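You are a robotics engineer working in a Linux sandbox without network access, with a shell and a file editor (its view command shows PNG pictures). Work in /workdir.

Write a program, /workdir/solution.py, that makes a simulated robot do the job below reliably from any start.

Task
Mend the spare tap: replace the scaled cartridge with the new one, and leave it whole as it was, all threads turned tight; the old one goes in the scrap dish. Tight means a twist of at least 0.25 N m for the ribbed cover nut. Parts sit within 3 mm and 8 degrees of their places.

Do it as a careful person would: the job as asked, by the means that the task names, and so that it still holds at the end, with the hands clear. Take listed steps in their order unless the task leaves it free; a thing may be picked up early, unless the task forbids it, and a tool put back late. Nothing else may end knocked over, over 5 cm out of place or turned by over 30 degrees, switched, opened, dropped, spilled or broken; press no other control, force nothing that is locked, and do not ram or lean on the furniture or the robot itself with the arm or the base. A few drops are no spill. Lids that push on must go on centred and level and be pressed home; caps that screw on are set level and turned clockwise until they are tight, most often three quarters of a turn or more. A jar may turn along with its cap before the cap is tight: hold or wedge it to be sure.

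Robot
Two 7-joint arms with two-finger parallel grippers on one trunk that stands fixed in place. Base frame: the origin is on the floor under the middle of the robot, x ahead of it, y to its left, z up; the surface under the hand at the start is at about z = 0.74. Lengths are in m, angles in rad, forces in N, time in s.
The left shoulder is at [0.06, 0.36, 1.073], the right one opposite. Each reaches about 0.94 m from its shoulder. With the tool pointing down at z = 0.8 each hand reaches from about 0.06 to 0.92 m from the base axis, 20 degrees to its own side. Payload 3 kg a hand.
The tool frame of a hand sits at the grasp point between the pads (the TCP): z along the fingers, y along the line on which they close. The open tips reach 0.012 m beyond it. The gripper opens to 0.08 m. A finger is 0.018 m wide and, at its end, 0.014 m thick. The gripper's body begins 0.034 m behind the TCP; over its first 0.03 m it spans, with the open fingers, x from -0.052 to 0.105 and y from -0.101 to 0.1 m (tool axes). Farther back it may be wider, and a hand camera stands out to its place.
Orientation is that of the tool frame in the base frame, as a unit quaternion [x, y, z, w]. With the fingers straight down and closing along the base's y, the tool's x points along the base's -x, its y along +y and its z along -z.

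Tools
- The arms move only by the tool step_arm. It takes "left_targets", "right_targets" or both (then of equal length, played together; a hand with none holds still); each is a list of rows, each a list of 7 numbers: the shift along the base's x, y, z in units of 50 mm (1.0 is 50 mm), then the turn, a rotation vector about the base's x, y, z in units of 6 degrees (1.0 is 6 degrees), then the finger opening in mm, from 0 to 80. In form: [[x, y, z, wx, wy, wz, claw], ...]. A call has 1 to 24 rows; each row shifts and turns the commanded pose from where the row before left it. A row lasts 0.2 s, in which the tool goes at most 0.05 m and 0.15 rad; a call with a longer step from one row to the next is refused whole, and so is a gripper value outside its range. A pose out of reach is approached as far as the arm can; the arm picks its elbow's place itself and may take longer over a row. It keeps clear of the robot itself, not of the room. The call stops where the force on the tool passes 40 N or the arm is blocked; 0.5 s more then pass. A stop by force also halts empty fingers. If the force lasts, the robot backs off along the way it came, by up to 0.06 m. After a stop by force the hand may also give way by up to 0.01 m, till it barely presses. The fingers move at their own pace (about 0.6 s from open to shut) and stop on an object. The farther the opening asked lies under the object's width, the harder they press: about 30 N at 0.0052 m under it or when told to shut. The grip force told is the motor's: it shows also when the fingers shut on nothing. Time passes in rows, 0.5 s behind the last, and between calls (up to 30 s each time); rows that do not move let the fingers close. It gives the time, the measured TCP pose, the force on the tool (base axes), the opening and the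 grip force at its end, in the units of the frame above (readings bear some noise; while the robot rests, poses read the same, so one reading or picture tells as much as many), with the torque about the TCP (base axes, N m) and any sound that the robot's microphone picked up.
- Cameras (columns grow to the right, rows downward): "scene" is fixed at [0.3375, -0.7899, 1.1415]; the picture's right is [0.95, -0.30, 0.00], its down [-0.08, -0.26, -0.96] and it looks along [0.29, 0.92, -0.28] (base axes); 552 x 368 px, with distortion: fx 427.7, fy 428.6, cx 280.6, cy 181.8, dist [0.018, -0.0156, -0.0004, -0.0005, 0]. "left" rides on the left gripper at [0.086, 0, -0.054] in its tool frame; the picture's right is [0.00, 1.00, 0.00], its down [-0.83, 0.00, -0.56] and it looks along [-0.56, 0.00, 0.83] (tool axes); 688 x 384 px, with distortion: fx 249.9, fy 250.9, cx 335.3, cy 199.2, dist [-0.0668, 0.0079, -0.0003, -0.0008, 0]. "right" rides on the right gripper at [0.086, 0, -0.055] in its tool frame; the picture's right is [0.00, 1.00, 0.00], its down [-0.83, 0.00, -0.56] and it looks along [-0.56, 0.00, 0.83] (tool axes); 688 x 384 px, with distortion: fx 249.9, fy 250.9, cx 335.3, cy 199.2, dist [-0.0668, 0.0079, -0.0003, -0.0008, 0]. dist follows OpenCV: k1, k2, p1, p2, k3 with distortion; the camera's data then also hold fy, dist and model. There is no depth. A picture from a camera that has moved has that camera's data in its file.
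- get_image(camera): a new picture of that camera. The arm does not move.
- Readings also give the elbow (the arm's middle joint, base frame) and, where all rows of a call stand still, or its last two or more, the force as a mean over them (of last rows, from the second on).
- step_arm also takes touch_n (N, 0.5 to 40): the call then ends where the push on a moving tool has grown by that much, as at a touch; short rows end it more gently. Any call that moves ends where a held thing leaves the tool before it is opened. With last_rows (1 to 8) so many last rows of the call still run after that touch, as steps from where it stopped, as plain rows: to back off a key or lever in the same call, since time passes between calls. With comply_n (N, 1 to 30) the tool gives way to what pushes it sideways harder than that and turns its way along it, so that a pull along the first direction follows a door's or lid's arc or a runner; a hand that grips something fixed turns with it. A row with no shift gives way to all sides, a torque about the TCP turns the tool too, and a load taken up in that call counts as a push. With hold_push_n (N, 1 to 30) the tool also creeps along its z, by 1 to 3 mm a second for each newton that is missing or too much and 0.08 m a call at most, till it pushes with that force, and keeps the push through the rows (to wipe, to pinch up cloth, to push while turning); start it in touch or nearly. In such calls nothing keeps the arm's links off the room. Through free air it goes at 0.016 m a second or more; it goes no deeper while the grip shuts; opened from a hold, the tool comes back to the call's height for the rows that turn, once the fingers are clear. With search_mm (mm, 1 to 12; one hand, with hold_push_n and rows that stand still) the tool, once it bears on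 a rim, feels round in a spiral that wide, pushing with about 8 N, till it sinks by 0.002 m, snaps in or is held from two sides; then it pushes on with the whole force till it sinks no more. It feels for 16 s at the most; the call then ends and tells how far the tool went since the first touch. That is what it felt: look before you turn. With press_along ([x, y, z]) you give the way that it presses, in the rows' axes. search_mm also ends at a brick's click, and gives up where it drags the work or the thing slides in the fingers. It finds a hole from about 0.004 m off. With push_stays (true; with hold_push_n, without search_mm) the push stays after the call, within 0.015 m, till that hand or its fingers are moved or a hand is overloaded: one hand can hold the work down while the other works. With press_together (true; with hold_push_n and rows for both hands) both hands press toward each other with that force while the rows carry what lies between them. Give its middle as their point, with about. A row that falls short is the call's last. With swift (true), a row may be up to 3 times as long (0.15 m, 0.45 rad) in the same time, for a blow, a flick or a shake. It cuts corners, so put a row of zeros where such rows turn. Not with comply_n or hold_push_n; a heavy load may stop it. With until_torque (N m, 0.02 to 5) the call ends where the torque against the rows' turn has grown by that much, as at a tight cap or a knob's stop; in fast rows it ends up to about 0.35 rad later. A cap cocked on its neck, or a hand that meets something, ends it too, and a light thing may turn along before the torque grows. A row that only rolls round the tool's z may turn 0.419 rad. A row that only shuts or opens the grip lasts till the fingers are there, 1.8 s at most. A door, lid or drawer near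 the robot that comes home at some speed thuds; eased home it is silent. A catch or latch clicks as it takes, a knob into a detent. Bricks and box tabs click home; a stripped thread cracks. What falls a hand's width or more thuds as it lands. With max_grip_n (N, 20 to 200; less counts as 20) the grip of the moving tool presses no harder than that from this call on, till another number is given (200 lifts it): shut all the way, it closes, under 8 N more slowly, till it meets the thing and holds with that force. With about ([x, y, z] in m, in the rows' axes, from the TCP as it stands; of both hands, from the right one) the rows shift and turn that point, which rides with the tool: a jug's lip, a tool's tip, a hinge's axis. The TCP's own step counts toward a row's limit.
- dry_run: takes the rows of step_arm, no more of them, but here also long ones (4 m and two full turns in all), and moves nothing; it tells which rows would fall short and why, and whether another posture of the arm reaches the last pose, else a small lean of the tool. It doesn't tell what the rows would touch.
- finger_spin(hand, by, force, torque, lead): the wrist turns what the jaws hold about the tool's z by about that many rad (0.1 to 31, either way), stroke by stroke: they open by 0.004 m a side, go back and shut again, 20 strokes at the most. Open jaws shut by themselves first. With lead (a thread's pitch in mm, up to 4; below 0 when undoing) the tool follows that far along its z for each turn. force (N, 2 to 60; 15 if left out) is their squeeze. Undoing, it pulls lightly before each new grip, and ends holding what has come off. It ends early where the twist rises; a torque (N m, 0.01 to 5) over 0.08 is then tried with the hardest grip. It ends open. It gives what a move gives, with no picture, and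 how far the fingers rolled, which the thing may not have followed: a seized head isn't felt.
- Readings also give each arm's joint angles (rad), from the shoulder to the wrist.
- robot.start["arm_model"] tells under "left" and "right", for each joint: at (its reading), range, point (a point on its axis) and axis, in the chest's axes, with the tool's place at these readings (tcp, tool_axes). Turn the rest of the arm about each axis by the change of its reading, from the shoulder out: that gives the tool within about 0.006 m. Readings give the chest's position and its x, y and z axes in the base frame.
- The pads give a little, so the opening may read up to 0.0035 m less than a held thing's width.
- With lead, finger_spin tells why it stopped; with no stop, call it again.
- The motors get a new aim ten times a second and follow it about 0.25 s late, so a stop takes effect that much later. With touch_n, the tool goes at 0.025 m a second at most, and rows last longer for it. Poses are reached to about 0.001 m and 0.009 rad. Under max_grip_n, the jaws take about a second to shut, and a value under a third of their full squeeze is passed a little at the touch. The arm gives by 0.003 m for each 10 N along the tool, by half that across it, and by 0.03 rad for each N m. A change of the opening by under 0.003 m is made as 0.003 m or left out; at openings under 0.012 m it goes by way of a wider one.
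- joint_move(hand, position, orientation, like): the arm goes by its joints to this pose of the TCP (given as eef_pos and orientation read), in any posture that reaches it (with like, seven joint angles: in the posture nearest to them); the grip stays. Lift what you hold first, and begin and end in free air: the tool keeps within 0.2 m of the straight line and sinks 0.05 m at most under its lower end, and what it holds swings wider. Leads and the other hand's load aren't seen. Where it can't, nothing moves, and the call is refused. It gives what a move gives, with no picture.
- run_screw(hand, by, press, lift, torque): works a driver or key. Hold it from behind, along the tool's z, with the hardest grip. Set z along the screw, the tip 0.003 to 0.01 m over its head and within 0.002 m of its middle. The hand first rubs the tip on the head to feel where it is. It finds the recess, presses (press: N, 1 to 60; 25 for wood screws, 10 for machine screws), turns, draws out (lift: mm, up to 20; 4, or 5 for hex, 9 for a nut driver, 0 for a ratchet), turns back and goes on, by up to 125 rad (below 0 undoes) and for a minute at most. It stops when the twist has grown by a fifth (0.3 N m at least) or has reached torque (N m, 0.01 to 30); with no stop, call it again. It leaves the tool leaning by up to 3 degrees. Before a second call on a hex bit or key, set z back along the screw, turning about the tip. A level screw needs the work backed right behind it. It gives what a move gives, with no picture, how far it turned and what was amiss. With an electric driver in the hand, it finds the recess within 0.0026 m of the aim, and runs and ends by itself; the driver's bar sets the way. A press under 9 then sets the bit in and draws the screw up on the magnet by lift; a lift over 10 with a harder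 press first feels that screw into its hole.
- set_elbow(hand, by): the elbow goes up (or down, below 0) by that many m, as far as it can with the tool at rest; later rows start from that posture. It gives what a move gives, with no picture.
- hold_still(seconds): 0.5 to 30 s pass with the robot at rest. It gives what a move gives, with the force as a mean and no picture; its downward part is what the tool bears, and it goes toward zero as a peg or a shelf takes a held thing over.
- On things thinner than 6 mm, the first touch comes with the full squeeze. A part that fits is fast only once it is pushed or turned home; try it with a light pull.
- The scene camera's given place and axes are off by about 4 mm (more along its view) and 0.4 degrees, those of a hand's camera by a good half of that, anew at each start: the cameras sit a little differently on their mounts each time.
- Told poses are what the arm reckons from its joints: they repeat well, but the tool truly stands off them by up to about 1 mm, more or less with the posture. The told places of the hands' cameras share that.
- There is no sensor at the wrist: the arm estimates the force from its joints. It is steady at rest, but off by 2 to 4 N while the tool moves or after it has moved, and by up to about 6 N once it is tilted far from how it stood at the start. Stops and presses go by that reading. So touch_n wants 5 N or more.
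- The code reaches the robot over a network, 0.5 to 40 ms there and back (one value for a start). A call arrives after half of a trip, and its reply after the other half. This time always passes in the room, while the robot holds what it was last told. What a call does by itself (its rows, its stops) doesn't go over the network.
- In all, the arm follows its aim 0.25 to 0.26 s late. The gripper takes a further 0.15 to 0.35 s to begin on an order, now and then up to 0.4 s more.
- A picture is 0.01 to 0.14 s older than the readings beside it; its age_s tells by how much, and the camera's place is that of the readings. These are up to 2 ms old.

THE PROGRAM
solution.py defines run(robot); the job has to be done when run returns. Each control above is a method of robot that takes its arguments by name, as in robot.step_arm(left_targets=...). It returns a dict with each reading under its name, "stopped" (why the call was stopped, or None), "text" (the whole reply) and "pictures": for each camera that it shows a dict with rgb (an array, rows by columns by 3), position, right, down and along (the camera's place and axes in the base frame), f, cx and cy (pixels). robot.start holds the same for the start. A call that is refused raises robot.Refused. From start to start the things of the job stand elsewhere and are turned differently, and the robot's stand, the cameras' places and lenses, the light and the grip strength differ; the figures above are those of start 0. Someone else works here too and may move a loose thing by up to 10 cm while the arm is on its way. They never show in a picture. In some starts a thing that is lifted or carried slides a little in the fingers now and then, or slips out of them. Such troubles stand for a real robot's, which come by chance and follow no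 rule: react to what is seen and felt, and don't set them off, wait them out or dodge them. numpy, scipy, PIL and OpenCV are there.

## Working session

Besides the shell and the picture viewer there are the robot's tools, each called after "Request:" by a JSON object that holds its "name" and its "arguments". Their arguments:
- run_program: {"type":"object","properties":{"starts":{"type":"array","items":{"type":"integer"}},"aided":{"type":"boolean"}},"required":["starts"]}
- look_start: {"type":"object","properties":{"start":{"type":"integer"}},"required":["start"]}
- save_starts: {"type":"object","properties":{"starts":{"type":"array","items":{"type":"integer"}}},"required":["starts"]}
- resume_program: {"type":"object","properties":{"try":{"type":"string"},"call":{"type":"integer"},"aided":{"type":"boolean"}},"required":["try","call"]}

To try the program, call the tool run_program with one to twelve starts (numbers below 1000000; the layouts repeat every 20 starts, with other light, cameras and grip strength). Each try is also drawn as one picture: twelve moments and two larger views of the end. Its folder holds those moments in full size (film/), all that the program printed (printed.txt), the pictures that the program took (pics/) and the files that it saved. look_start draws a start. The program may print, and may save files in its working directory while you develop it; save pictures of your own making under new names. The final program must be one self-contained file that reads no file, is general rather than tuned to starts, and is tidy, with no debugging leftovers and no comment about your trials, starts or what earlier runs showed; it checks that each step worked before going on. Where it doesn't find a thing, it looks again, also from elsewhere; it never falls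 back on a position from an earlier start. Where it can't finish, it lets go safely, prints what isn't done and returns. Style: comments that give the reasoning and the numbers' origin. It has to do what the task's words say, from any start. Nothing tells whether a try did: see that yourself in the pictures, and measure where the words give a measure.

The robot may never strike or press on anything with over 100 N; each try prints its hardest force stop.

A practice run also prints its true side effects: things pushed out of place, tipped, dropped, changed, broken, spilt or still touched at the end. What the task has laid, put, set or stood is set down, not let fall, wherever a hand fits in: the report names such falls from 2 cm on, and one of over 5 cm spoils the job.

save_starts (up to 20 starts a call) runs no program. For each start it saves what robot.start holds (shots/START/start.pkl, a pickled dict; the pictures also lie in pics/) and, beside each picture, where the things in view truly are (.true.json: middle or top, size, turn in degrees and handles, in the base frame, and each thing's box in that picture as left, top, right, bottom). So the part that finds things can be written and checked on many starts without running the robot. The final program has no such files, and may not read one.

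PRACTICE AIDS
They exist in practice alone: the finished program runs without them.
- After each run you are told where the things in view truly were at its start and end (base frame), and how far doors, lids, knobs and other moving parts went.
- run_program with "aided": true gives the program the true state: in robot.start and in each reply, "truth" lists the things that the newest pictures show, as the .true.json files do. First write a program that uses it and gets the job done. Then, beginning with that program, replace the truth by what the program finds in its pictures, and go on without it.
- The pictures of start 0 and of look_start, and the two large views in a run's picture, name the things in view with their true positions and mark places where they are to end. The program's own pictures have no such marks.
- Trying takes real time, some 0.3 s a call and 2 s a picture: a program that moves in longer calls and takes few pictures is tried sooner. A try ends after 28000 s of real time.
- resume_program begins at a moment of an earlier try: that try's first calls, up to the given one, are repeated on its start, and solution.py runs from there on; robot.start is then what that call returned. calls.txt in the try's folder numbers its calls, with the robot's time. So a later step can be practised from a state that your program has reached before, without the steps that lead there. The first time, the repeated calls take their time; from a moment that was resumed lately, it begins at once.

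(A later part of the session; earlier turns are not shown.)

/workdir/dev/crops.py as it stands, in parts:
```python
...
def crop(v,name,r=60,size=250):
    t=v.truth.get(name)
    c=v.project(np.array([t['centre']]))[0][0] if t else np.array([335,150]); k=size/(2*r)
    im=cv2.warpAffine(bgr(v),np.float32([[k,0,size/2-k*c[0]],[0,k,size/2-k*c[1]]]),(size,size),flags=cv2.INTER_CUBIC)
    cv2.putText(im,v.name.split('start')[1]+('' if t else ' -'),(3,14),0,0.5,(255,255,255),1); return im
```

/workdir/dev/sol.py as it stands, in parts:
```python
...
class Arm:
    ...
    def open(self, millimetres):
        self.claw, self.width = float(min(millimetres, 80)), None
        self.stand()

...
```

Request:
{"name": "run_program", "arguments": {"starts": [280,281,282,283,284,285,286,287,288,289]}}

```text
start 280: the program ran to its end; ended at 708 s after 459 calls; force stops 0; side effects: none; picture: runs/064_start280/film.png
truly, at the start (base frame, m): new cartridge middle [0.637, 0.151, 0.774], turned -74.0 degrees; ribbed cover nut middle [0.618, -0.076, 0.852], turned -90.0 degrees; tap handle middle [0.579, -0.076, 0.892], turned -90.0 degrees; scrap dish top [0.588, -0.225, 0.744], turned 74.0 degrees; filter housing middle [0.653, 0.219, 0.8], turned 90.0 degrees; filter housing middle [0.603, 0.309, 0.8], turned 90.0 degrees; swan-neck spout middle [0.45, 0.286, 0.833], turned -90.0 degrees; filter housing middle [0.723, 0.309, 0.8], turned 90.0 degrees; inlet elbow middle [0.486, 0.336, 0.769], turned -90.0 degrees; scrap dish middle [0.588, -0.225, 0.751], turned -106.0 degrees; vent stopper middle [0.478, 0.384, 0.764], turned -90.0 degrees; fitting stand middle [0.478, 0.334, 0.752], turned -90.0 degrees
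truly, at the end (base frame, m): new cartridge middle [0.616, -0.076, 0.859], turned -90.0 degrees; ribbed cover nut middle [0.618, -0.076, 0.852], turned 109.0 degrees; tap handle middle [0.578, -0.076, 0.892], turned -90.0 degrees; scaled cartridge middle [0.576, -0.223, 0.778], turned -90.0 degrees; scrap dish top [0.588, -0.225, 0.744], turned 74.0 degrees; swan-neck spout middle [0.45, 0.286, 0.833], turned -90.0 degrees; vent stopper middle [0.478, 0.384, 0.764], turned -90.0 degrees; flow knob middle [0.478, 0.479, 0.75], turned 90.0 degrees; sealing ring middle [0.478, 0.616, 0.758], turned 90.0 degrees; inlet elbow middle [0.486, 0.336, 0.769], turned -90.0 degrees
The new cartridge could not be taken where it had been seen.
The cover nut stands a twist of 0.73 N m.
The tap is mended.

start 281: the program ran to its end; ended at 640 s after 407 calls; force stops 1, the hardest at 40 N; side effects: none; picture: runs/064_start281/film.png
truly, at the start (base frame, m): new cartridge middle [0.566, 0.173, 0.774], turned -93.0 degrees; ribbed cover nut middle [0.468, 0.074, 0.852], turned -90.0 degrees; tap handle middle [0.429, 0.074, 0.892], turned -90.0 degrees; scrap dish top [0.324, 0.173, 0.744], turned 143.0 degrees; filter housing middle [0.503, 0.369, 0.8], turned 90.0 degrees; swan-neck spout middle [0.3, 0.436, 0.833], turned -90.0 degrees; filter housing middle [0.453, 0.459, 0.8], turned 90.0 degrees; filter housing middle [0.573, 0.459, 0.8], turned 90.0 degrees; inlet elbow middle [0.336, 0.486, 0.769], turned -90.0 degrees; leaflet middle [0.725, 0.191, 0.873], turned -85.0 degrees
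truly, at the end (base frame, m): ribbed cover nut middle [0.468, 0.074, 0.852], turned -107.0 degrees; tap handle middle [0.429, 0.073, 0.892], turned -88.0 degrees; scaled cartridge middle [0.322, 0.175, 0.778], turned -96.0 degrees; scrap dish top [0.324, 0.173, 0.744], turned 143.0 degrees; swan-neck spout middle [0.3, 0.436, 0.833], turned -90.0 degrees; filter housing middle [0.453, 0.459, 0.8], turned 90.0 degrees; inlet elbow middle [0.336, 0.486, 0.769], turned -90.0 degrees; filter housing middle [0.503, 0.369, 0.8], turned 90.0 degrees; fitting stand middle [0.328, 0.484, 0.752], turned -90.0 degrees; filter housing middle [0.573, 0.459, 0.8], turned 90.0 degrees; red tea towel middle [0.478, -0.514, 0.763], its own corners [[0.444, -0.43, 0.741], [0.386, -0.519, 0.742], [0.445, -0.635, 0.754], [0.613, -0.434, 0.741]], 19% lying open; flow knob middle [0.328, 0.629, 0.75], turned 90.0 degrees
The cover nut stands a twist of 0.74 N m.
The tap is mended.

start 282: the program ran to its end; ended at 623 s after 403 calls; force stops 0; side effects: none; picture: runs/064_start282/film.png
truly, at the start (base frame, m): new cartridge middle [0.286, 0.085, 0.774], turned -57.0 degrees; ribbed cover nut middle [0.468, 0.074, 0.852], turned -90.0 degrees; tap handle middle [0.429, 0.074, 0.892], turned -90.0 degrees; scrap dish top [0.374, -0.054, 0.744], turned 109.0 degrees; filter housing middle [0.503, 0.369, 0.8], turned 90.0 degrees; filter housing middle [0.453, 0.459, 0.8], turned 90.0 degrees; filter housing middle [0.573, 0.459, 0.8], turned 90.0 degrees; swan-neck spout middle [0.3, 0.436, 0.833], turned -90.0 degrees; leaflet middle [0.751, 0.104, 0.873], turned -92.0 degrees
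truly, at the end (base frame, m): ribbed cover nut middle [0.468, 0.074, 0.852], turned 74.0 degrees; tap handle middle [0.429, 0.074, 0.892], turned -90.0 degrees; scaled cartridge middle [0.375, -0.052, 0.778], turned -143.0 degrees; scrap dish top [0.374, -0.054, 0.744], turned 109.0 degrees; swan-neck spout middle [0.3, 0.436, 0.833], turned -90.0 degrees; filter housing middle [0.503, 0.369, 0.8], turned 90.0 degrees; red tea towel middle [0.478, -0.514, 0.763], its own corners [[0.444, -0.43, 0.741], [0.386, -0.519, 0.742], [0.445, -0.635, 0.754], [0.613, -0.434, 0.741]], 19% lying open; filter housing middle [0.573, 0.459, 0.8], turned 90.0 degrees
The cover nut stands a twist of 0.74 N m.
The tap is mended.

start 283: the program ran to its end; ended at 807 s after 516 calls; force stops 0; side effects: none; picture: runs/064_start283/film.png
truly, at the start (base frame, m): new cartridge middle [0.383, 0.121, 0.774], turned 32.0 degrees; ribbed cover nut middle [0.468, -0.076, 0.852], turned -90.0 degrees; tap handle middle [0.429, -0.076, 0.892], turned -90.0 degrees; scrap dish top [0.343, -0.226, 0.744], turned 101.0 degrees; leaflet middle [0.726, -0.048, 0.873], turned -77.0 degrees; filter housing middle [0.503, 0.219, 0.8], turned 90.0 degrees; filter housing middle [0.573, 0.309, 0.8], turned 90.0 degrees; filter housing middle [0.453, 0.309, 0.8], turned 90.0 degrees
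truly, at the end (base frame, m): new cartridge middle [0.466, -0.076, 0.859], turned -91.0 degrees; ribbed cover nut middle [0.468, -0.076, 0.852], turned -110.0 degrees; tap handle middle [0.429, -0.076, 0.892], turned -91.0 degrees; scaled cartridge middle [0.344, -0.227, 0.778], turned -140.0 degrees; scrap dish top [0.343, -0.226, 0.744], turned 101.0 degrees; swan-neck spout middle [0.3, 0.286, 0.833], turned -90.0 degrees; vent stopper middle [0.328, 0.384, 0.764], turned -90.0 degrees; flow knob middle [0.328, 0.479, 0.75], turned 90.0 degrees; filter housing middle [0.453, 0.309, 0.8], turned 90.0 degrees; inlet elbow middle [0.336, 0.336, 0.769], turned -90.0 degrees; sealing ring middle [0.328, 0.616, 0.758], turned 90.0 degrees; fitting stand middle [0.328, 0.334, 0.752], turned -90.0 degrees; red tea towel middle [0.478, -0.664, 0.763], its own corners [[0.444, -0.58, 0.741], [0.385, -0.669, 0.742], [0.445, -0.785, 0.754], [0.613, -0.584, 0.741]], 19% lying open; sealing ring middle [0.328, 0.704, 0.758], turned 90.0 degrees; filter housing middle [0.573, 0.309, 0.8], turned 90.0 degrees
The cover nut has slipped from the fingers.
The cover nut stands a twist of 1.06 N m.
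The tap is mended.

start 284: the program ran to its end; ended at 690 s after 425 calls; force stops 0; side effects: none; picture: runs/064_start284/film.png
truly, at the start (base frame, m): new cartridge middle [0.61, -0.088, 0.774], turned 40.0 degrees; ribbed cover nut middle [0.468, -0.026, 0.852], turned -90.0 degrees; tap handle middle [0.429, -0.026, 0.892], turned -90.0 degrees; scrap dish top [0.339, -0.123, 0.744], turned -102.0 degrees; filter housing middle [0.503, 0.269, 0.8], turned 90.0 degrees; filter housing middle [0.573, 0.359, 0.8], turned 90.0 degrees; leaflet middle [0.785, -0.027, 0.873], turned -87.0 degrees; filter housing middle [0.453, 0.359, 0.8], turned 90.0 degrees; swan-neck spout middle [0.3, 0.336, 0.833], turned -90.0 degrees; scrap dish middle [0.339, -0.123, 0.751], turned 78.0 degrees
truly, at the end (base frame, m): new cartridge middle [0.467, -0.026, 0.859], turned -92.0 degrees; ribbed cover nut middle [0.468, -0.026, 0.852], turned 45.0 degrees; tap handle middle [0.429, -0.025, 0.892], turned -91.0 degrees; scaled cartridge middle [0.341, -0.123, 0.778], turned -50.0 degrees; scrap dish top [0.339, -0.123, 0.744], turned -102.0 degrees; swan-neck spout middle [0.3, 0.336, 0.833], turned -90.0 degrees; filter housing middle [0.453, 0.359, 0.8], turned 90.0 degrees; vent stopper middle [0.328, 0.434, 0.764], turned -90.0 degrees; inlet elbow middle [0.336, 0.386, 0.769], turned -90.0 degrees; flow knob middle [0.328, 0.529, 0.75], turned 90.0 degrees; fitting stand middle [0.328, 0.384, 0.752], turned -90.0 degrees; red tea towel middle [0.478, -0.614, 0.763], its own corners [[0.444, -0.53, 0.741], [0.386, -0.619, 0.742], [0.445, -0.735, 0.754], [0.613, -0.534, 0.741]], 19% lying open; sealing ring middle [0.328, 0.666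, 0.758], turned 90.0 degrees; filter housing middle [0.573, 0.359, 0.8], turned 90.0 degrees; filter housing middle [0.503, 0.269, 0.8], turned 90.0 degrees
The cover nut stands a twist of 0.79 N m.
The tap is mended.

start 285: the program ran to its end; ended at 684 s after 442 calls; force stops 0; side effects: none; picture: runs/064_start285/film.png
truly, at the start (base frame, m): new cartridge middle [0.569, 0.125, 0.774], turned 126.0 degrees; ribbed cover nut middle [0.518, -0.026, 0.852], turned -90.0 degrees; tap handle middle [0.479, -0.026, 0.892], turned -90.0 degrees; scrap dish top [0.44, -0.17, 0.744], turned 95.0 degrees; filter housing middle [0.553, 0.269, 0.8], turned 90.0 degrees; swan-neck spout middle [0.35, 0.336, 0.833], turned -90.0 degrees; filter housing middle [0.503, 0.359, 0.8], turned 90.0 degrees; filter housing middle [0.623, 0.359, 0.8], turned 90.0 degrees; inlet elbow middle [0.386, 0.386, 0.769], turned -90.0 degrees; fitting stand middle [0.378, 0.384, 0.752], turned -90.0 degrees; vent stopper middle [0.378, 0.434, 0.764], turned -90.0 degrees; scrap dish middle [0.44, -0.17, 0.751], turned -85.0 degrees
truly, at the end (base frame, m): ribbed cover nut middle [0.518, -0.026, 0.852], turned 15.0 degrees; tap handle middle [0.479, -0.027, 0.892], turned -89.0 degrees; scaled cartridge middle [0.438, -0.167, 0.778], turned -145.0 degrees; scrap dish top [0.44, -0.17, 0.744], turned 95.0 degrees; swan-neck spout middle [0.35, 0.336, 0.833], turned -90.0 degrees; filter housing middle [0.503, 0.359, 0.8], turned 90.0 degrees; fitting stand middle [0.378, 0.384, 0.752], turned -90.0 degrees; red tea towel middle [0.528, -0.614, 0.763], its own corners [[0.494, -0.53, 0.741], [0.435, -0.619, 0.742], [0.495, -0.735, 0.754], [0.663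, -0.534, 0.741]], 19% lying open
The scaled cartridge has slipped from the fingers.
The cover nut stands a twist of 0.75 N m.
The tap is mended.

start 286: the program ran to its end; ended at 636 s after 408 calls; force stops 1, the hardest at 40 N; side effects: none; picture: runs/064_start286/film.png
truly, at the start (base frame, m): new cartridge middle [0.578, 0.025, 0.774], turned 161.0 degrees; ribbed cover nut middle [0.468, 0.074, 0.852], turned -90.0 degrees; tap handle middle [0.429, 0.074, 0.892], turned -90.0 degrees; scrap dish top [0.385, -0.072, 0.744], turned 94.0 degrees; leaflet middle [0.765, 0.095, 0.873], turned -84.0 degrees; filter housing middle [0.503, 0.369, 0.8], turned 90.0 degrees
truly, at the end (base frame, m): ribbed cover nut middle [0.468, 0.074, 0.852], turned 60.0 degrees; tap handle middle [0.429, 0.073, 0.892], turned -89.0 degrees; scaled cartridge middle [0.382, -0.069, 0.778], turned -129.0 degrees; scrap dish top [0.385, -0.072, 0.744], turned 94.0 degrees; swan-neck spout middle [0.3, 0.436, 0.833], turned -90.0 degrees; filter housing middle [0.453, 0.459, 0.8], turned 90.0 degrees; inlet elbow middle [0.336, 0.486, 0.769], turned -90.0 degrees; filter housing middle [0.503, 0.369, 0.8], turned 90.0 degrees; fitting stand middle [0.328, 0.484, 0.752], turned -90.0 degrees; red tea towel middle [0.478, -0.514, 0.763], its own corners [[0.444, -0.43, 0.741], [0.386, -0.519, 0.742], [0.445, -0.635, 0.754], [0.613, -0.434, 0.741]], 19% lying open; filter housing middle [0.573, 0.459, 0.8], turned 90.0 degrees; flow knob middle [0.328, 0.629, 0.75], turned 90.0 degrees
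The cover nut stands a twist of 0.60 N m.
The tap is mended.

start 287: the program ran to its end; ended at 853 s after 555 calls; force stops 0; side effects: none; picture: runs/064_start287/film.png
truly, at the start (base frame, m): new cartridge middle [0.381, 0.079, 0.774], turned -109.0 degrees; ribbed cover nut middle [0.468, -0.126, 0.852], turned -90.0 degrees; tap handle middle [0.429, -0.126, 0.892], turned -90.0 degrees; scrap dish top [0.417, -0.269, 0.744], turned 63.0 degrees; filter housing middle [0.503, 0.169, 0.8], turned 90.0 degrees; swan-neck spout middle [0.3, 0.236, 0.833], turned -90.0 degrees; filter housing middle [0.453, 0.259, 0.8], turned 90.0 degrees; filter housing middle [0.573, 0.259, 0.8], turned 90.0 degrees; inlet elbow middle [0.336, 0.286, 0.769], turned -90.0 degrees; scrap dish middle [0.417, -0.269, 0.751], turned -117.0 degrees; fitting stand middle [0.328, 0.284, 0.752], turned -90.0 degrees; vent stopper middle [0.328, 0.334, 0.764], turned -90.0 degrees
truly, at the end (base frame, m): ribbed cover nut middle [0.468, -0.126, 0.852], turned -64.0 degrees; tap handle middle [0.429, -0.126, 0.892], turned -89.0 degrees; scaled cartridge middle [0.416, -0.27, 0.778], turned -166.0 degrees; scrap dish top [0.417, -0.269, 0.744], turned 63.0 degrees; sealing ring middle [0.328, 0.566, 0.758], turned 90.0 degrees; flow knob middle [0.328, 0.429, 0.75], turned 90.0 degrees; swan-neck spout middle [0.3, 0.236, 0.833], turned -90.0 degrees; vent stopper middle [0.328, 0.334, 0.764], turned -90.0 degrees; sealing ring middle [0.328, 0.654, 0.758], turned 90.0 degrees; filter housing middle [0.453, 0.259, 0.8], turned 90.0 degrees; inlet elbow middle [0.336, 0.286, 0.769], turned -90.0 degrees; ring rest middle [0.328, 0.654, 0.748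], turned -90.0 degrees
The handle has slipped from the fingers.
The cover nut stands a twist of 0.88 N m.
The tap is mended.

start 288: the program ran to its end; ended at 686 s after 433 calls; force stops 0; side effects: none; picture: runs/064_start288/film.png
truly, at the start (base frame, m): new cartridge middle [0.306, 0.135, 0.774], turned -70.0 degrees; ribbed cover nut middle [0.468, 0.024, 0.852], turned -90.0 degrees; tap handle middle [0.429, 0.024, 0.892], turned -90.0 degrees; scrap dish top [0.321, -0.018, 0.744], turned 74.0 degrees; filter housing middle [0.503, 0.319, 0.8], turned 90.0 degrees; swan-neck spout middle [0.3, 0.386, 0.833], turned -90.0 degrees; filter housing middle [0.453, 0.409, 0.8], turned 90.0 degrees; filter housing middle [0.573, 0.409, 0.8], turned 90.0 degrees
truly, at the end (base frame, m): ribbed cover nut middle [0.468, 0.024, 0.852], turned 35.0 degrees; tap handle middle [0.429, 0.023, 0.892], turned -89.0 degrees; scaled cartridge middle [0.318, -0.016, 0.778], turned -100.0 degrees; scrap dish top [0.321, -0.019, 0.744], turned 74.0 degrees; swan-neck spout middle [0.3, 0.386, 0.833], turned -90.0 degrees; filter housing middle [0.453, 0.409, 0.8], turned 90.0 degrees; inlet elbow middle [0.336, 0.436, 0.769], turned -90.0 degrees; vent stopper middle [0.328, 0.484, 0.764], turned -90.0 degrees; flow knob middle [0.328, 0.579, 0.75], turned 90.0 degrees; fitting stand middle [0.328, 0.434, 0.752], turned -90.0 degrees; red tea towel middle [0.478, -0.564, 0.763], its own corners [[0.444, -0.48, 0.741], [0.385, -0.569, 0.742], [0.445, -0.685, 0.754], [0.613, -0.484, 0.741]], 19% lying open; filter housing middle [0.503, 0.319, 0.8], turned 90.0 degrees; filter housing middle [0.573, 0.409, 0.8], turned 90.0 degrees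; sealing ring middle [0.328, 0.716, 0.758], turned 90.0 degrees
The cover nut stands a twist of 0.57 N m.
The tap is mended.

start 289: the program ran to its end; ended at 636 s after 407 calls; force stops 0; side effects: none; picture: runs/064_start289/film.png
truly, at the start (base frame, m): new cartridge middle [0.328, 0.042, 0.774], turned 45.0 degrees; ribbed cover nut middle [0.468, 0.074, 0.852], turned -90.0 degrees; tap handle middle [0.429, 0.074, 0.892], turned -90.0 degrees; scrap dish top [0.374, -0.077, 0.744], turned 106.0 degrees; filter housing middle [0.503, 0.369, 0.8], turned 90.0 degrees; filter housing middle [0.573, 0.459, 0.8], turned 90.0 degrees; filter housing middle [0.453, 0.459, 0.8], turned 90.0 degrees; swan-neck spout middle [0.3, 0.436, 0.833], turned -90.0 degrees; leaflet middle [0.723, 0.145, 0.873], turned -74.0 degrees
truly, at the end (base frame, m): ribbed cover nut middle [0.468, 0.074, 0.852], turned -156.0 degrees; tap handle middle [0.429, 0.073, 0.892], turned -88.0 degrees; scaled cartridge middle [0.374, -0.074, 0.778], turned -129.0 degrees; scrap dish top [0.374, -0.077, 0.744], turned 106.0 degrees; swan-neck spout middle [0.3, 0.436, 0.833], turned -90.0 degrees; filter housing middle [0.453, 0.459, 0.8], turned 90.0 degrees; inlet elbow middle [0.336, 0.486, 0.769], turned -90.0 degrees; filter housing middle [0.503, 0.369, 0.8], turned 90.0 degrees; fitting stand middle [0.328, 0.484, 0.752], turned -90.0 degrees; filter housing middle [0.573, 0.459, 0.8], turned 90.0 degrees; red tea towel middle [0.478, -0.514, 0.763], its own corners [[0.444, -0.43, 0.741], [0.386, -0.519, 0.742], [0.445, -0.635, 0.754], [0.613, -0.434, 0.741]], 19% lying open; flow knob middle [0.328, 0.629, 0.75], turned 90.0 degrees
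The cover nut stands a twist of 0.46 N m.
The tap is mended.
```

```bash
cd /workdir; cat > dev/ends.py <<'EOF'
import sys,glob
from PIL import Image, ImageDraw
rs=sorted(glob.glob(f'runs/{sys.argv[1]}_start*'))
w,h=496,320
o=Image.new('RGB',(w*4,h*3))
for k,r in enumerate(rs):
    i=Image.open(r+'/film.png').convert('RGB').crop((0,600,620,1000)).resize((w,h)); ImageDraw.Draw(i).text((25,5),r[-3:],fill=(0,255,255)); o.paste(i,((k%4)*w,(k//4)*h))
o.save('v/a.png')
EOF
python3 dev/ends.py 064
```

```text
(no output)
```

View /workdir/v/a.png

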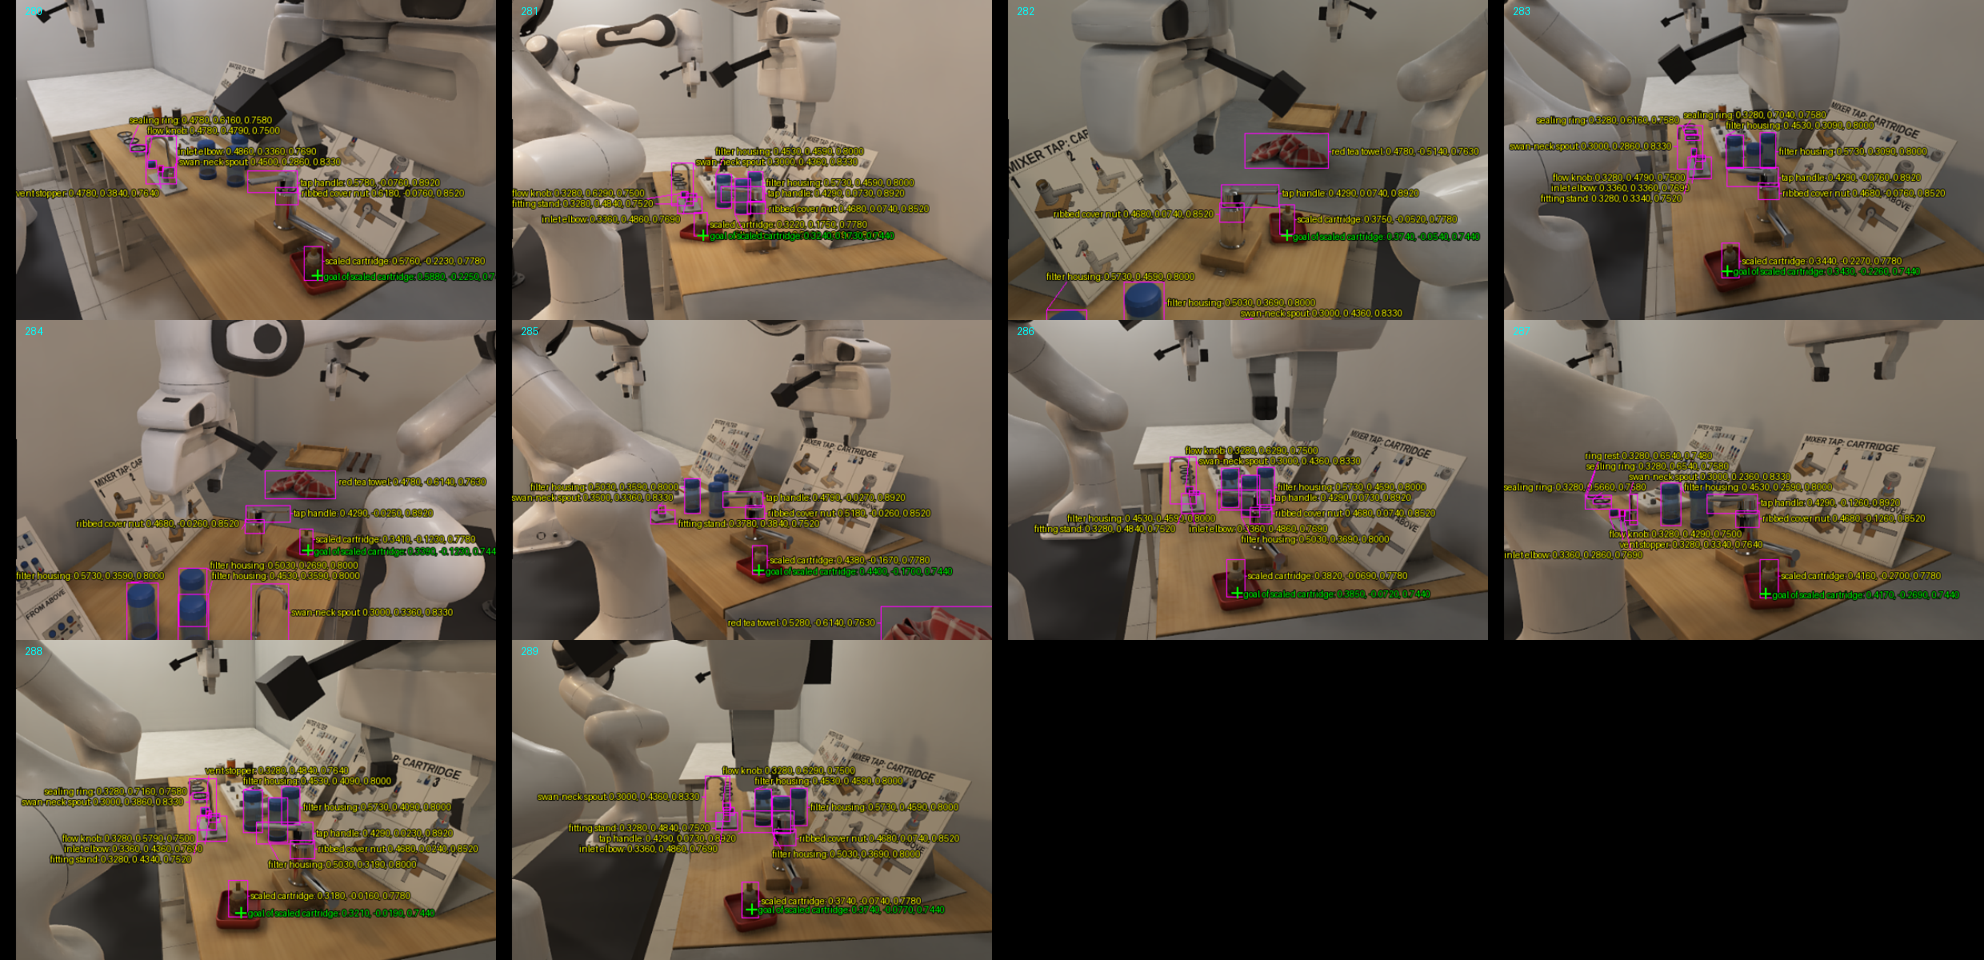

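Request:
{"name": "run_program", "arguments": {"starts": [290,291,292,293,294,295,296,297,298,299]}}

```text
start 290: the program ran to its end; ended at 943 s after 617 calls; force stops 0; side effects: none; picture: runs/065_start290/film.png
truly, at the start (base frame, m): new cartridge middle [0.381, 0.062, 0.774], turned -88.0 degrees; ribbed cover nut middle [0.518, 0.024, 0.852], turned -90.0 degrees; tap handle middle [0.479, 0.024, 0.892], turned -90.0 degrees; scrap dish top [0.467, -0.12, 0.744], turned 73.0 degrees; filter housing middle [0.553, 0.319, 0.8], turned 90.0 degrees; filter housing middle [0.623, 0.409, 0.8], turned 90.0 degrees; filter housing middle [0.503, 0.409, 0.8], turned 90.0 degrees; leaflet middle [0.723, 0.042, 0.873], turned -89.0 degrees; scrap dish middle [0.467, -0.12, 0.751], turned -107.0 degrees; swan-neck spout middle [0.35, 0.386, 0.833], turned -90.0 degrees
truly, at the end (base frame, m): ribbed cover nut middle [0.518, 0.024, 0.852], turned 127.0 degrees; tap handle middle [0.479, 0.022, 0.892], turned -88.0 degrees; scaled cartridge middle [0.467, -0.121, 0.778], turned -165.0 degrees; scrap dish top [0.467, -0.12, 0.744], turned 73.0 degrees; swan-neck spout middle [0.35, 0.386, 0.833], turned -90.0 degrees; inlet elbow middle [0.386, 0.436, 0.769], turned -90.0 degrees; vent stopper middle [0.378, 0.484, 0.764], turned -90.0 degrees; filter housing middle [0.503, 0.409, 0.8], turned 90.0 degrees; fitting stand middle [0.378, 0.434, 0.752], turned -90.0 degrees; red tea towel middle [0.528, -0.564, 0.763], its own corners [[0.494, -0.48, 0.741], [0.435, -0.569, 0.742], [0.495, -0.685, 0.754], [0.663, -0.484, 0.741]], 19% lying open; filter housing middle [0.553, 0.319, 0.8], turned 90.0 degrees; filter housing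 middle [0.623, 0.409, 0.8], turned 90.0 degrees; sealing ring middle [0.378, 0.716, 0.758], turned 90.0 degrees
The handle has slipped from the fingers.
The new cartridge has slipped from the fingers.
The cover nut stands a twist of 0.65 N m.
The tap is mended.

start 291: the program ran to its end; ended at 720 s after 471 calls; force stops 0; side effects: none; picture: runs/065_start291/film.png
truly, at the start (base frame, m): new cartridge middle [0.661, 0.044, 0.774], turned -160.0 degrees; ribbed cover nut middle [0.618, 0.124, 0.852], turned -90.0 degrees; tap handle middle [0.579, 0.124, 0.892], turned -90.0 degrees; scrap dish top [0.519, 0.021, 0.744], turned 55.0 degrees; filter housing middle [0.653, 0.419, 0.8], turned 90.0 degrees; swan-neck spout middle [0.45, 0.486, 0.833], turned -90.0 degrees; filter housing middle [0.603, 0.509, 0.8], turned 90.0 degrees; filter housing middle [0.723, 0.509, 0.8], turned 90.0 degrees; leaflet middle [0.833, 0.221, 0.873], turned -86.0 degrees; inlet elbow middle [0.486, 0.536, 0.769], turned -90.0 degrees
truly, at the end (base frame, m): ribbed cover nut middle [0.618, 0.124, 0.852], turned -52.0 degrees; tap handle middle [0.579, 0.124, 0.892], turned -89.0 degrees; scaled cartridge middle [0.519, 0.023, 0.778], turned -6.0 degrees; scrap dish top [0.519, 0.021, 0.744], turned 55.0 degrees; swan-neck spout middle [0.45, 0.486, 0.833], turned -90.0 degrees; inlet elbow middle [0.486, 0.536, 0.769], turned -90.0 degrees; vent stopper middle [0.478, 0.584, 0.764], turned -90.0 degrees; filter housing middle [0.603, 0.509, 0.8], turned 90.0 degrees; fitting stand middle [0.478, 0.534, 0.752], turned -90.0 degrees
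The new cartridge could not be taken where it had been seen.
The cover nut stands a twist of 0.69 N m.
The tap is mended.

start 292: the program ran to its end; ended at 706 s after 454 calls; force stops 0; side effects: none; picture: runs/065_start292/film.png
truly, at the start (base frame, m): new cartridge middle [0.576, 0.117, 0.774], turned 125.0 degrees; ribbed cover nut middle [0.518, -0.076, 0.852], turned -90.0 degrees; tap handle middle [0.479, -0.076, 0.892], turned -90.0 degrees; scrap dish top [0.418, 0.053, 0.744], turned -91.0 degrees; filter housing middle [0.553, 0.219, 0.8], turned 90.0 degrees; filter housing middle [0.623, 0.309, 0.8], turned 90.0 degrees; filter housing middle [0.503, 0.309, 0.8], turned 90.0 degrees; swan-neck spout middle [0.35, 0.286, 0.833], turned -90.0 degrees; leaflet middle [0.805, -0.027, 0.873], turned -81.0 degrees
truly, at the end (base frame, m): ribbed cover nut middle [0.518, -0.076, 0.852], turned 10.0 degrees; tap handle middle [0.479, -0.076, 0.892], turned -90.0 degrees; scaled cartridge middle [0.414, 0.054, 0.778], turned -86.0 degrees; scrap dish top [0.418, 0.053, 0.744], turned -91.0 degrees; swan-neck spout middle [0.35, 0.286, 0.833], turned -90.0 degrees; flow knob middle [0.378, 0.479, 0.75], turned 90.0 degrees; inlet elbow middle [0.386, 0.336, 0.769], turned -90.0 degrees; filter housing middle [0.503, 0.309, 0.8], turned 90.0 degrees; fitting stand middle [0.378, 0.334, 0.752], turned -90.0 degrees
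The cover nut stands a twist of 0.53 N m.
The tap is mended.

start 293: the program ran to its end; ended at 749 s after 498 calls; force stops 0; side effects: none; picture: runs/065_start293/film.png
truly, at the start (base frame, m): new cartridge middle [0.534, 0.207, 0.774], turned 178.0 degrees; ribbed cover nut middle [0.468, 0.024, 0.852], turned -90.0 degrees; tap handle middle [0.429, 0.024, 0.892], turned -90.0 degrees; scrap dish top [0.391, -0.122, 0.744], turned 56.0 degrees; filter housing middle [0.503, 0.319, 0.8], turned 90.0 degrees; filter housing middle [0.573, 0.409, 0.8], turned 90.0 degrees; scrap dish middle [0.391, -0.122, 0.751], turned -124.0 degrees; leaflet middle [0.747, 0.116, 0.873], turned -81.0 degrees; filter housing middle [0.453, 0.409, 0.8], turned 90.0 degrees
truly, at the end (base frame, m): ribbed cover nut middle [0.468, 0.024, 0.852], turned 83.0 degrees; tap handle middle [0.429, 0.024, 0.892], turned -90.0 degrees; scaled cartridge middle [0.39, -0.12, 0.778], turned -146.0 degrees; scrap dish top [0.391, -0.122, 0.744], turned 56.0 degrees; swan-neck spout middle [0.3, 0.386, 0.833], turned -90.0 degrees; filter housing middle [0.453, 0.409, 0.8], turned 90.0 degrees; inlet elbow middle [0.336, 0.436, 0.769], turned -90.0 degrees; flow knob middle [0.328, 0.579, 0.75], turned 90.0 degrees; fitting stand middle [0.328, 0.434, 0.752], turned -90.0 degrees; red tea towel middle [0.478, -0.564, 0.763], its own corners [[0.444, -0.48, 0.741], [0.386, -0.569, 0.742], [0.445, -0.685, 0.754], [0.613, -0.484, 0.741]], 19% lying open; filter housing middle [0.503, 0.319, 0.8], turned 90.0 degrees; filter housing middle [0.573, 0.409, 0.8], turned 90.0 degrees; sealing ring middle [0.328, 0.716, 0.758], turned 90.0 degrees
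The new cartridge has slipped from the fingers.
The cover nut stands a twist of 0.53 N m.
The tap is mended.

start 294: the program ran to its end; ended at 672 s after 428 calls; force stops 0; side effects: none; picture: runs/065_start294/film.png
truly, at the start (base frame, m): new cartridge middle [0.334, -0.126, 0.774], turned 129.0 degrees; ribbed cover nut middle [0.518, -0.126, 0.852], turned -90.0 degrees; tap handle middle [0.479, -0.126, 0.892], turned -90.0 degrees; scrap dish top [0.398, -0.237, 0.744], turned 101.0 degrees; swan-neck spout middle [0.35, 0.236, 0.833], turned -90.0 degrees; filter housing middle [0.553, 0.169, 0.8], turned 90.0 degrees; filter housing middle [0.503, 0.259, 0.8], turned 90.0 degrees; inlet elbow middle [0.386, 0.286, 0.769], turned -90.0 degrees; scrap dish middle [0.398, -0.237, 0.751], turned -79.0 degrees; filter housing middle [0.623, 0.259, 0.8], turned 90.0 degrees; fitting stand middle [0.378, 0.284, 0.752], turned -90.0 degrees; red tea towel middle [0.528, -0.714, 0.763], its own corners [[0.494, -0.63, 0.741], [0.436, -0.719, 0.742], [0.495, -0.835, 0.754], [0.663, -0.634, 0.741]], 19% lying open
truly, at the end (base frame, m): ribbed cover nut middle [0.518, -0.126, 0.852], turned -43.0 degrees; tap handle middle [0.479, -0.126, 0.891], turned -90.0 degrees; scaled cartridge middle [0.396, -0.241, 0.778], turned -40.0 degrees; scrap dish top [0.398, -0.237, 0.744], turned 101.0 degrees; flow knob middle [0.378, 0.429, 0.75], turned 90.0 degrees; swan-neck spout middle [0.35, 0.236, 0.833], turned -90.0 degrees; vent stopper middle [0.378, 0.334, 0.764], turned -90.0 degrees; sealing ring middle [0.378, 0.654, 0.758], turned 90.0 degrees; inlet elbow middle [0.386, 0.286, 0.769], turned -90.0 degrees; ring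 rest middle [0.378, 0.654, 0.748], turned -90.0 degrees; filter housing middle [0.503, 0.259, 0.8], turned 90.0 degrees
The cover nut stands a twist of 0.54 N m.
The tap is mended.

start 295: the program ran to its end; ended at 654 s after 411 calls; force stops 0; side effects: none; picture: runs/065_start295/film.png
truly, at the start (base frame, m): new cartridge middle [0.536, 0.085, 0.774], turned 143.0 degrees; ribbed cover nut middle [0.518, -0.076, 0.852], turned -90.0 degrees; tap handle middle [0.479, -0.076, 0.892], turned -90.0 degrees; scrap dish top [0.397, -0.054, 0.744], turned 13.0 degrees; filter housing middle [0.553, 0.219, 0.8], turned 90.0 degrees; filter housing middle [0.623, 0.309, 0.8], turned 90.0 degrees; leaflet middle [0.683, -0.063, 0.873], turned -92.0 degrees; filter housing middle [0.503, 0.309, 0.8], turned 90.0 degrees
truly, at the end (base frame, m): ribbed cover nut middle [0.518, -0.076, 0.852], turned 48.0 degrees; tap handle middle [0.479, -0.076, 0.892], turned -90.0 degrees; scaled cartridge middle [0.395, -0.054, 0.778], turned -51.0 degrees; scrap dish top [0.397, -0.054, 0.744], turned 13.0 degrees; swan-neck spout middle [0.35, 0.286, 0.833], turned -90.0 degrees; inlet elbow middle [0.386, 0.336, 0.769], turned -90.0 degrees; filter housing middle [0.503, 0.309, 0.8], turned 90.0 degrees; fitting stand middle [0.378, 0.334, 0.752], turned -90.0 degrees
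The cover nut stands a twist of 0.50 N m.
The tap is mended.

start 296: the program ran to its end; ended at 644 s after 404 calls; force stops 0; side effects: none; picture: runs/065_start296/film.png
truly, at the start (base frame, m): new cartridge middle [0.365, 0.194, 0.774], turned 21.0 degrees; ribbed cover nut middle [0.468, 0.024, 0.852], turned -90.0 degrees; tap handle middle [0.429, 0.024, 0.892], turned -90.0 degrees; scrap dish top [0.351, -0.071, 0.744], turned 104.0 degrees; filter housing middle [0.503, 0.319, 0.8], turned 90.0 degrees; filter housing middle [0.573, 0.409, 0.8], turned 90.0 degrees; filter housing middle [0.453, 0.409, 0.8], turned 90.0 degrees; leaflet middle [0.713, 0.066, 0.873], turned -91.0 degrees; swan-neck spout middle [0.3, 0.386, 0.833], turned -90.0 degrees
truly, at the end (base frame, m): ribbed cover nut middle [0.468, 0.024, 0.852], turned 88.0 degrees; tap handle middle [0.429, 0.023, 0.892], turned -88.0 degrees; scaled cartridge middle [0.351, -0.071, 0.778], turned -26.0 degrees; scrap dish top [0.351, -0.071, 0.744], turned 104.0 degrees; swan-neck spout middle [0.3, 0.386, 0.833], turned -90.0 degrees; filter housing middle [0.453, 0.409, 0.8], turned 90.0 degrees; inlet elbow middle [0.336, 0.436, 0.769], turned -90.0 degrees; vent stopper middle [0.328, 0.484, 0.764], turned -90.0 degrees; flow knob middle [0.328, 0.579, 0.75], turned 90.0 degrees; fitting stand middle [0.328, 0.434, 0.752], turned -90.0 degrees; red tea towel middle [0.478, -0.564, 0.763], its own corners [[0.444, -0.48, 0.741], [0.385, -0.569, 0.742], [0.445, -0.685, 0.754], [0.613, -0.484, 0.741]], 19% lying open; filter housing middle [0.503, 0.319, 0.8], turned 90.0 degrees; filter housing middle [0.573, 0.409, 0.8], turned 90.0 degrees; sealing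 ring middle [0.328, 0.716, 0.758], turned 90.0 degrees
The cover nut stands a twist of 0.43 N m.
The tap is mended.

start 297: the program ran to its end; ended at 668 s after 418 calls; force stops 0; side effects: none; picture: runs/065_start297/film.png
truly, at the start (base frame, m): new cartridge middle [0.375, -0.062, 0.774], turned -156.0 degrees; ribbed cover nut middle [0.468, -0.126, 0.852], turned -90.0 degrees; tap handle middle [0.429, -0.126, 0.892], turned -90.0 degrees; scrap dish top [0.354, -0.221, 0.744], turned 102.0 degrees; filter housing middle [0.503, 0.169, 0.8], turned 90.0 degrees; leaflet middle [0.677, -0.028, 0.873], turned -100.0 degrees; filter housing middle [0.453, 0.259, 0.8], turned 90.0 degrees; swan-neck spout middle [0.3, 0.236, 0.833], turned -90.0 degrees; filter housing middle [0.573, 0.259, 0.8], turned 90.0 degrees; scrap dish middle [0.354, -0.221, 0.751], turned -78.0 degrees
truly, at the end (base frame, m): ribbed cover nut middle [0.468, -0.126, 0.852], turned -148.0 degrees; tap handle middle [0.429, -0.126, 0.892], turned -90.0 degrees; scaled cartridge middle [0.352, -0.222, 0.778], turned -18.0 degrees; scrap dish top [0.354, -0.221, 0.744], turned 102.0 degrees; swan-neck spout middle [0.3, 0.236, 0.833], turned -90.0 degrees; filter housing middle [0.453, 0.259, 0.8], turned 90.0 degrees
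The cover nut stands a twist of 0.58 N m.
The tap is mended.

start 298: the program ran to its end; ended at 652 s after 415 calls; force stops 0; side effects: none; picture: runs/065_start298/film.png
truly, at the start (base frame, m): new cartridge middle [0.523, 0.207, 0.774], turned 128.0 degrees; ribbed cover nut middle [0.568, 0.024, 0.852], turned -90.0 degrees; tap handle middle [0.529, 0.024, 0.892], turned -90.0 degrees; scrap dish top [0.411, -0.111, 0.744], turned 103.0 degrees; swan-neck spout middle [0.4, 0.386, 0.833], turned -90.0 degrees; filter housing middle [0.603, 0.319, 0.8], turned 90.0 degrees; filter housing middle [0.553, 0.409, 0.8], turned 90.0 degrees; filter housing middle [0.673, 0.409, 0.8], turned 90.0 degrees; inlet elbow middle [0.436, 0.436, 0.769], turned -90.0 degrees; scrap dish middle [0.411, -0.111, 0.751], turned -77.0 degrees; vent stopper middle [0.428, 0.484, 0.764], turned -90.0 degrees; fitting stand middle [0.428, 0.434, 0.752], turned -90.0 degrees
truly, at the end (base frame, m): ribbed cover nut middle [0.568, 0.024, 0.852], turned -102.0 degrees; tap handle middle [0.529, 0.023, 0.892], turned -89.0 degrees; scaled cartridge middle [0.409, -0.111, 0.778], turned -84.0 degrees; scrap dish top [0.411, -0.111, 0.744], turned 103.0 degrees; swan-neck spout middle [0.4, 0.386, 0.833], turned -90.0 degrees; filter housing middle [0.553, 0.409, 0.8], turned 90.0 degrees
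The cover nut stands a twist of 0.53 N m.
The tap is mended.

start 299: the program ran to its end; ended at 677 s after 424 calls; force stops 0; side effects: none; picture: runs/065_start299/film.png
truly, at the start (base frame, m): new cartridge middle [0.592, -0.02, 0.774], turned -127.0 degrees; ribbed cover nut middle [0.468, 0.024, 0.852], turned -90.0 degrees; tap handle middle [0.429, 0.024, 0.892], turned -90.0 degrees; scrap dish top [0.335, -0.074, 0.744], turned 125.0 degrees; filter housing middle [0.503, 0.319, 0.8], turned 90.0 degrees; filter housing middle [0.573, 0.409, 0.8], turned 90.0 degrees; filter housing middle [0.453, 0.409, 0.8], turned 90.0 degrees; leaflet middle [0.762, 0.021, 0.873], turned -94.0 degrees; swan-neck spout middle [0.3, 0.386, 0.833], turned -90.0 degrees; scrap dish middle [0.335, -0.074, 0.751], turned -55.0 degrees
truly, at the end (base frame, m): new cartridge middle [0.467, 0.024, 0.859], turned -90.0 degrees; ribbed cover nut middle [0.468, 0.024, 0.852], turned -28.0 degrees; tap handle middle [0.429, 0.024, 0.892], turned -90.0 degrees; scaled cartridge middle [0.336, -0.073, 0.778], turned -134.0 degrees; scrap dish top [0.335, -0.074, 0.744], turned 125.0 degrees; swan-neck spout middle [0.3, 0.386, 0.833], turned -90.0 degrees; filter housing middle [0.453, 0.409, 0.8], turned 90.0 degrees; inlet elbow middle [0.336, 0.436, 0.769], turned -90.0 degrees; vent stopper middle [0.328, 0.484, 0.764], turned -90.0 degrees; flow knob middle [0.328, 0.579, 0.75], turned 90.0 degrees; fitting stand middle [0.328, 0.434, 0.752], turned -90.0 degrees; red tea towel middle [0.478, -0.564, 0.763], its own corners [[0.444, -0.48, 0.741], [0.385, -0.569, 0.742], [0.445, -0.685, 0.754], [0.613, -0.484, 0.741]], 19% lying open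; filter housing middle [0.503, 0.319, 0.8], turned 90.0 degrees; filter housing middle [0.573, 0.409, 0.8], turned 90.0 degrees; sealing ring middle [0.328, 0.716, 0.758], turned 90.0 degrees
The cover nut stands a twist of 0.44 N m.
The tap is mended.
```

```bash
cd /workdir; python3 dev/ends.py 065; cmp solution.py runs/065_start299/solution.py && cmp solution.py runs/064_start280/solution.py && echo same; cat runs/06[45]_start*/printed.txt | sed 's/of [0-9.]* N m/…/' | sort | uniq -c; grep -h twist runs/06[45]_start*/printed.txt | awk '{print $8}' | sort -n | sed -n '1p;$p'
```

```text
same
      1 The cover nut has slipped from the fingers.
     20 The cover nut stands a twist ….
      2 The handle has slipped from the fingers.
      2 The new cartridge could not be taken where it had been seen.
      2 The new cartridge has slipped from the fingers.
      1 The scaled cartridge has slipped from the fingers.
     20 The tap is mended.
0.43
1.06
```

View /workdir/v/a.png

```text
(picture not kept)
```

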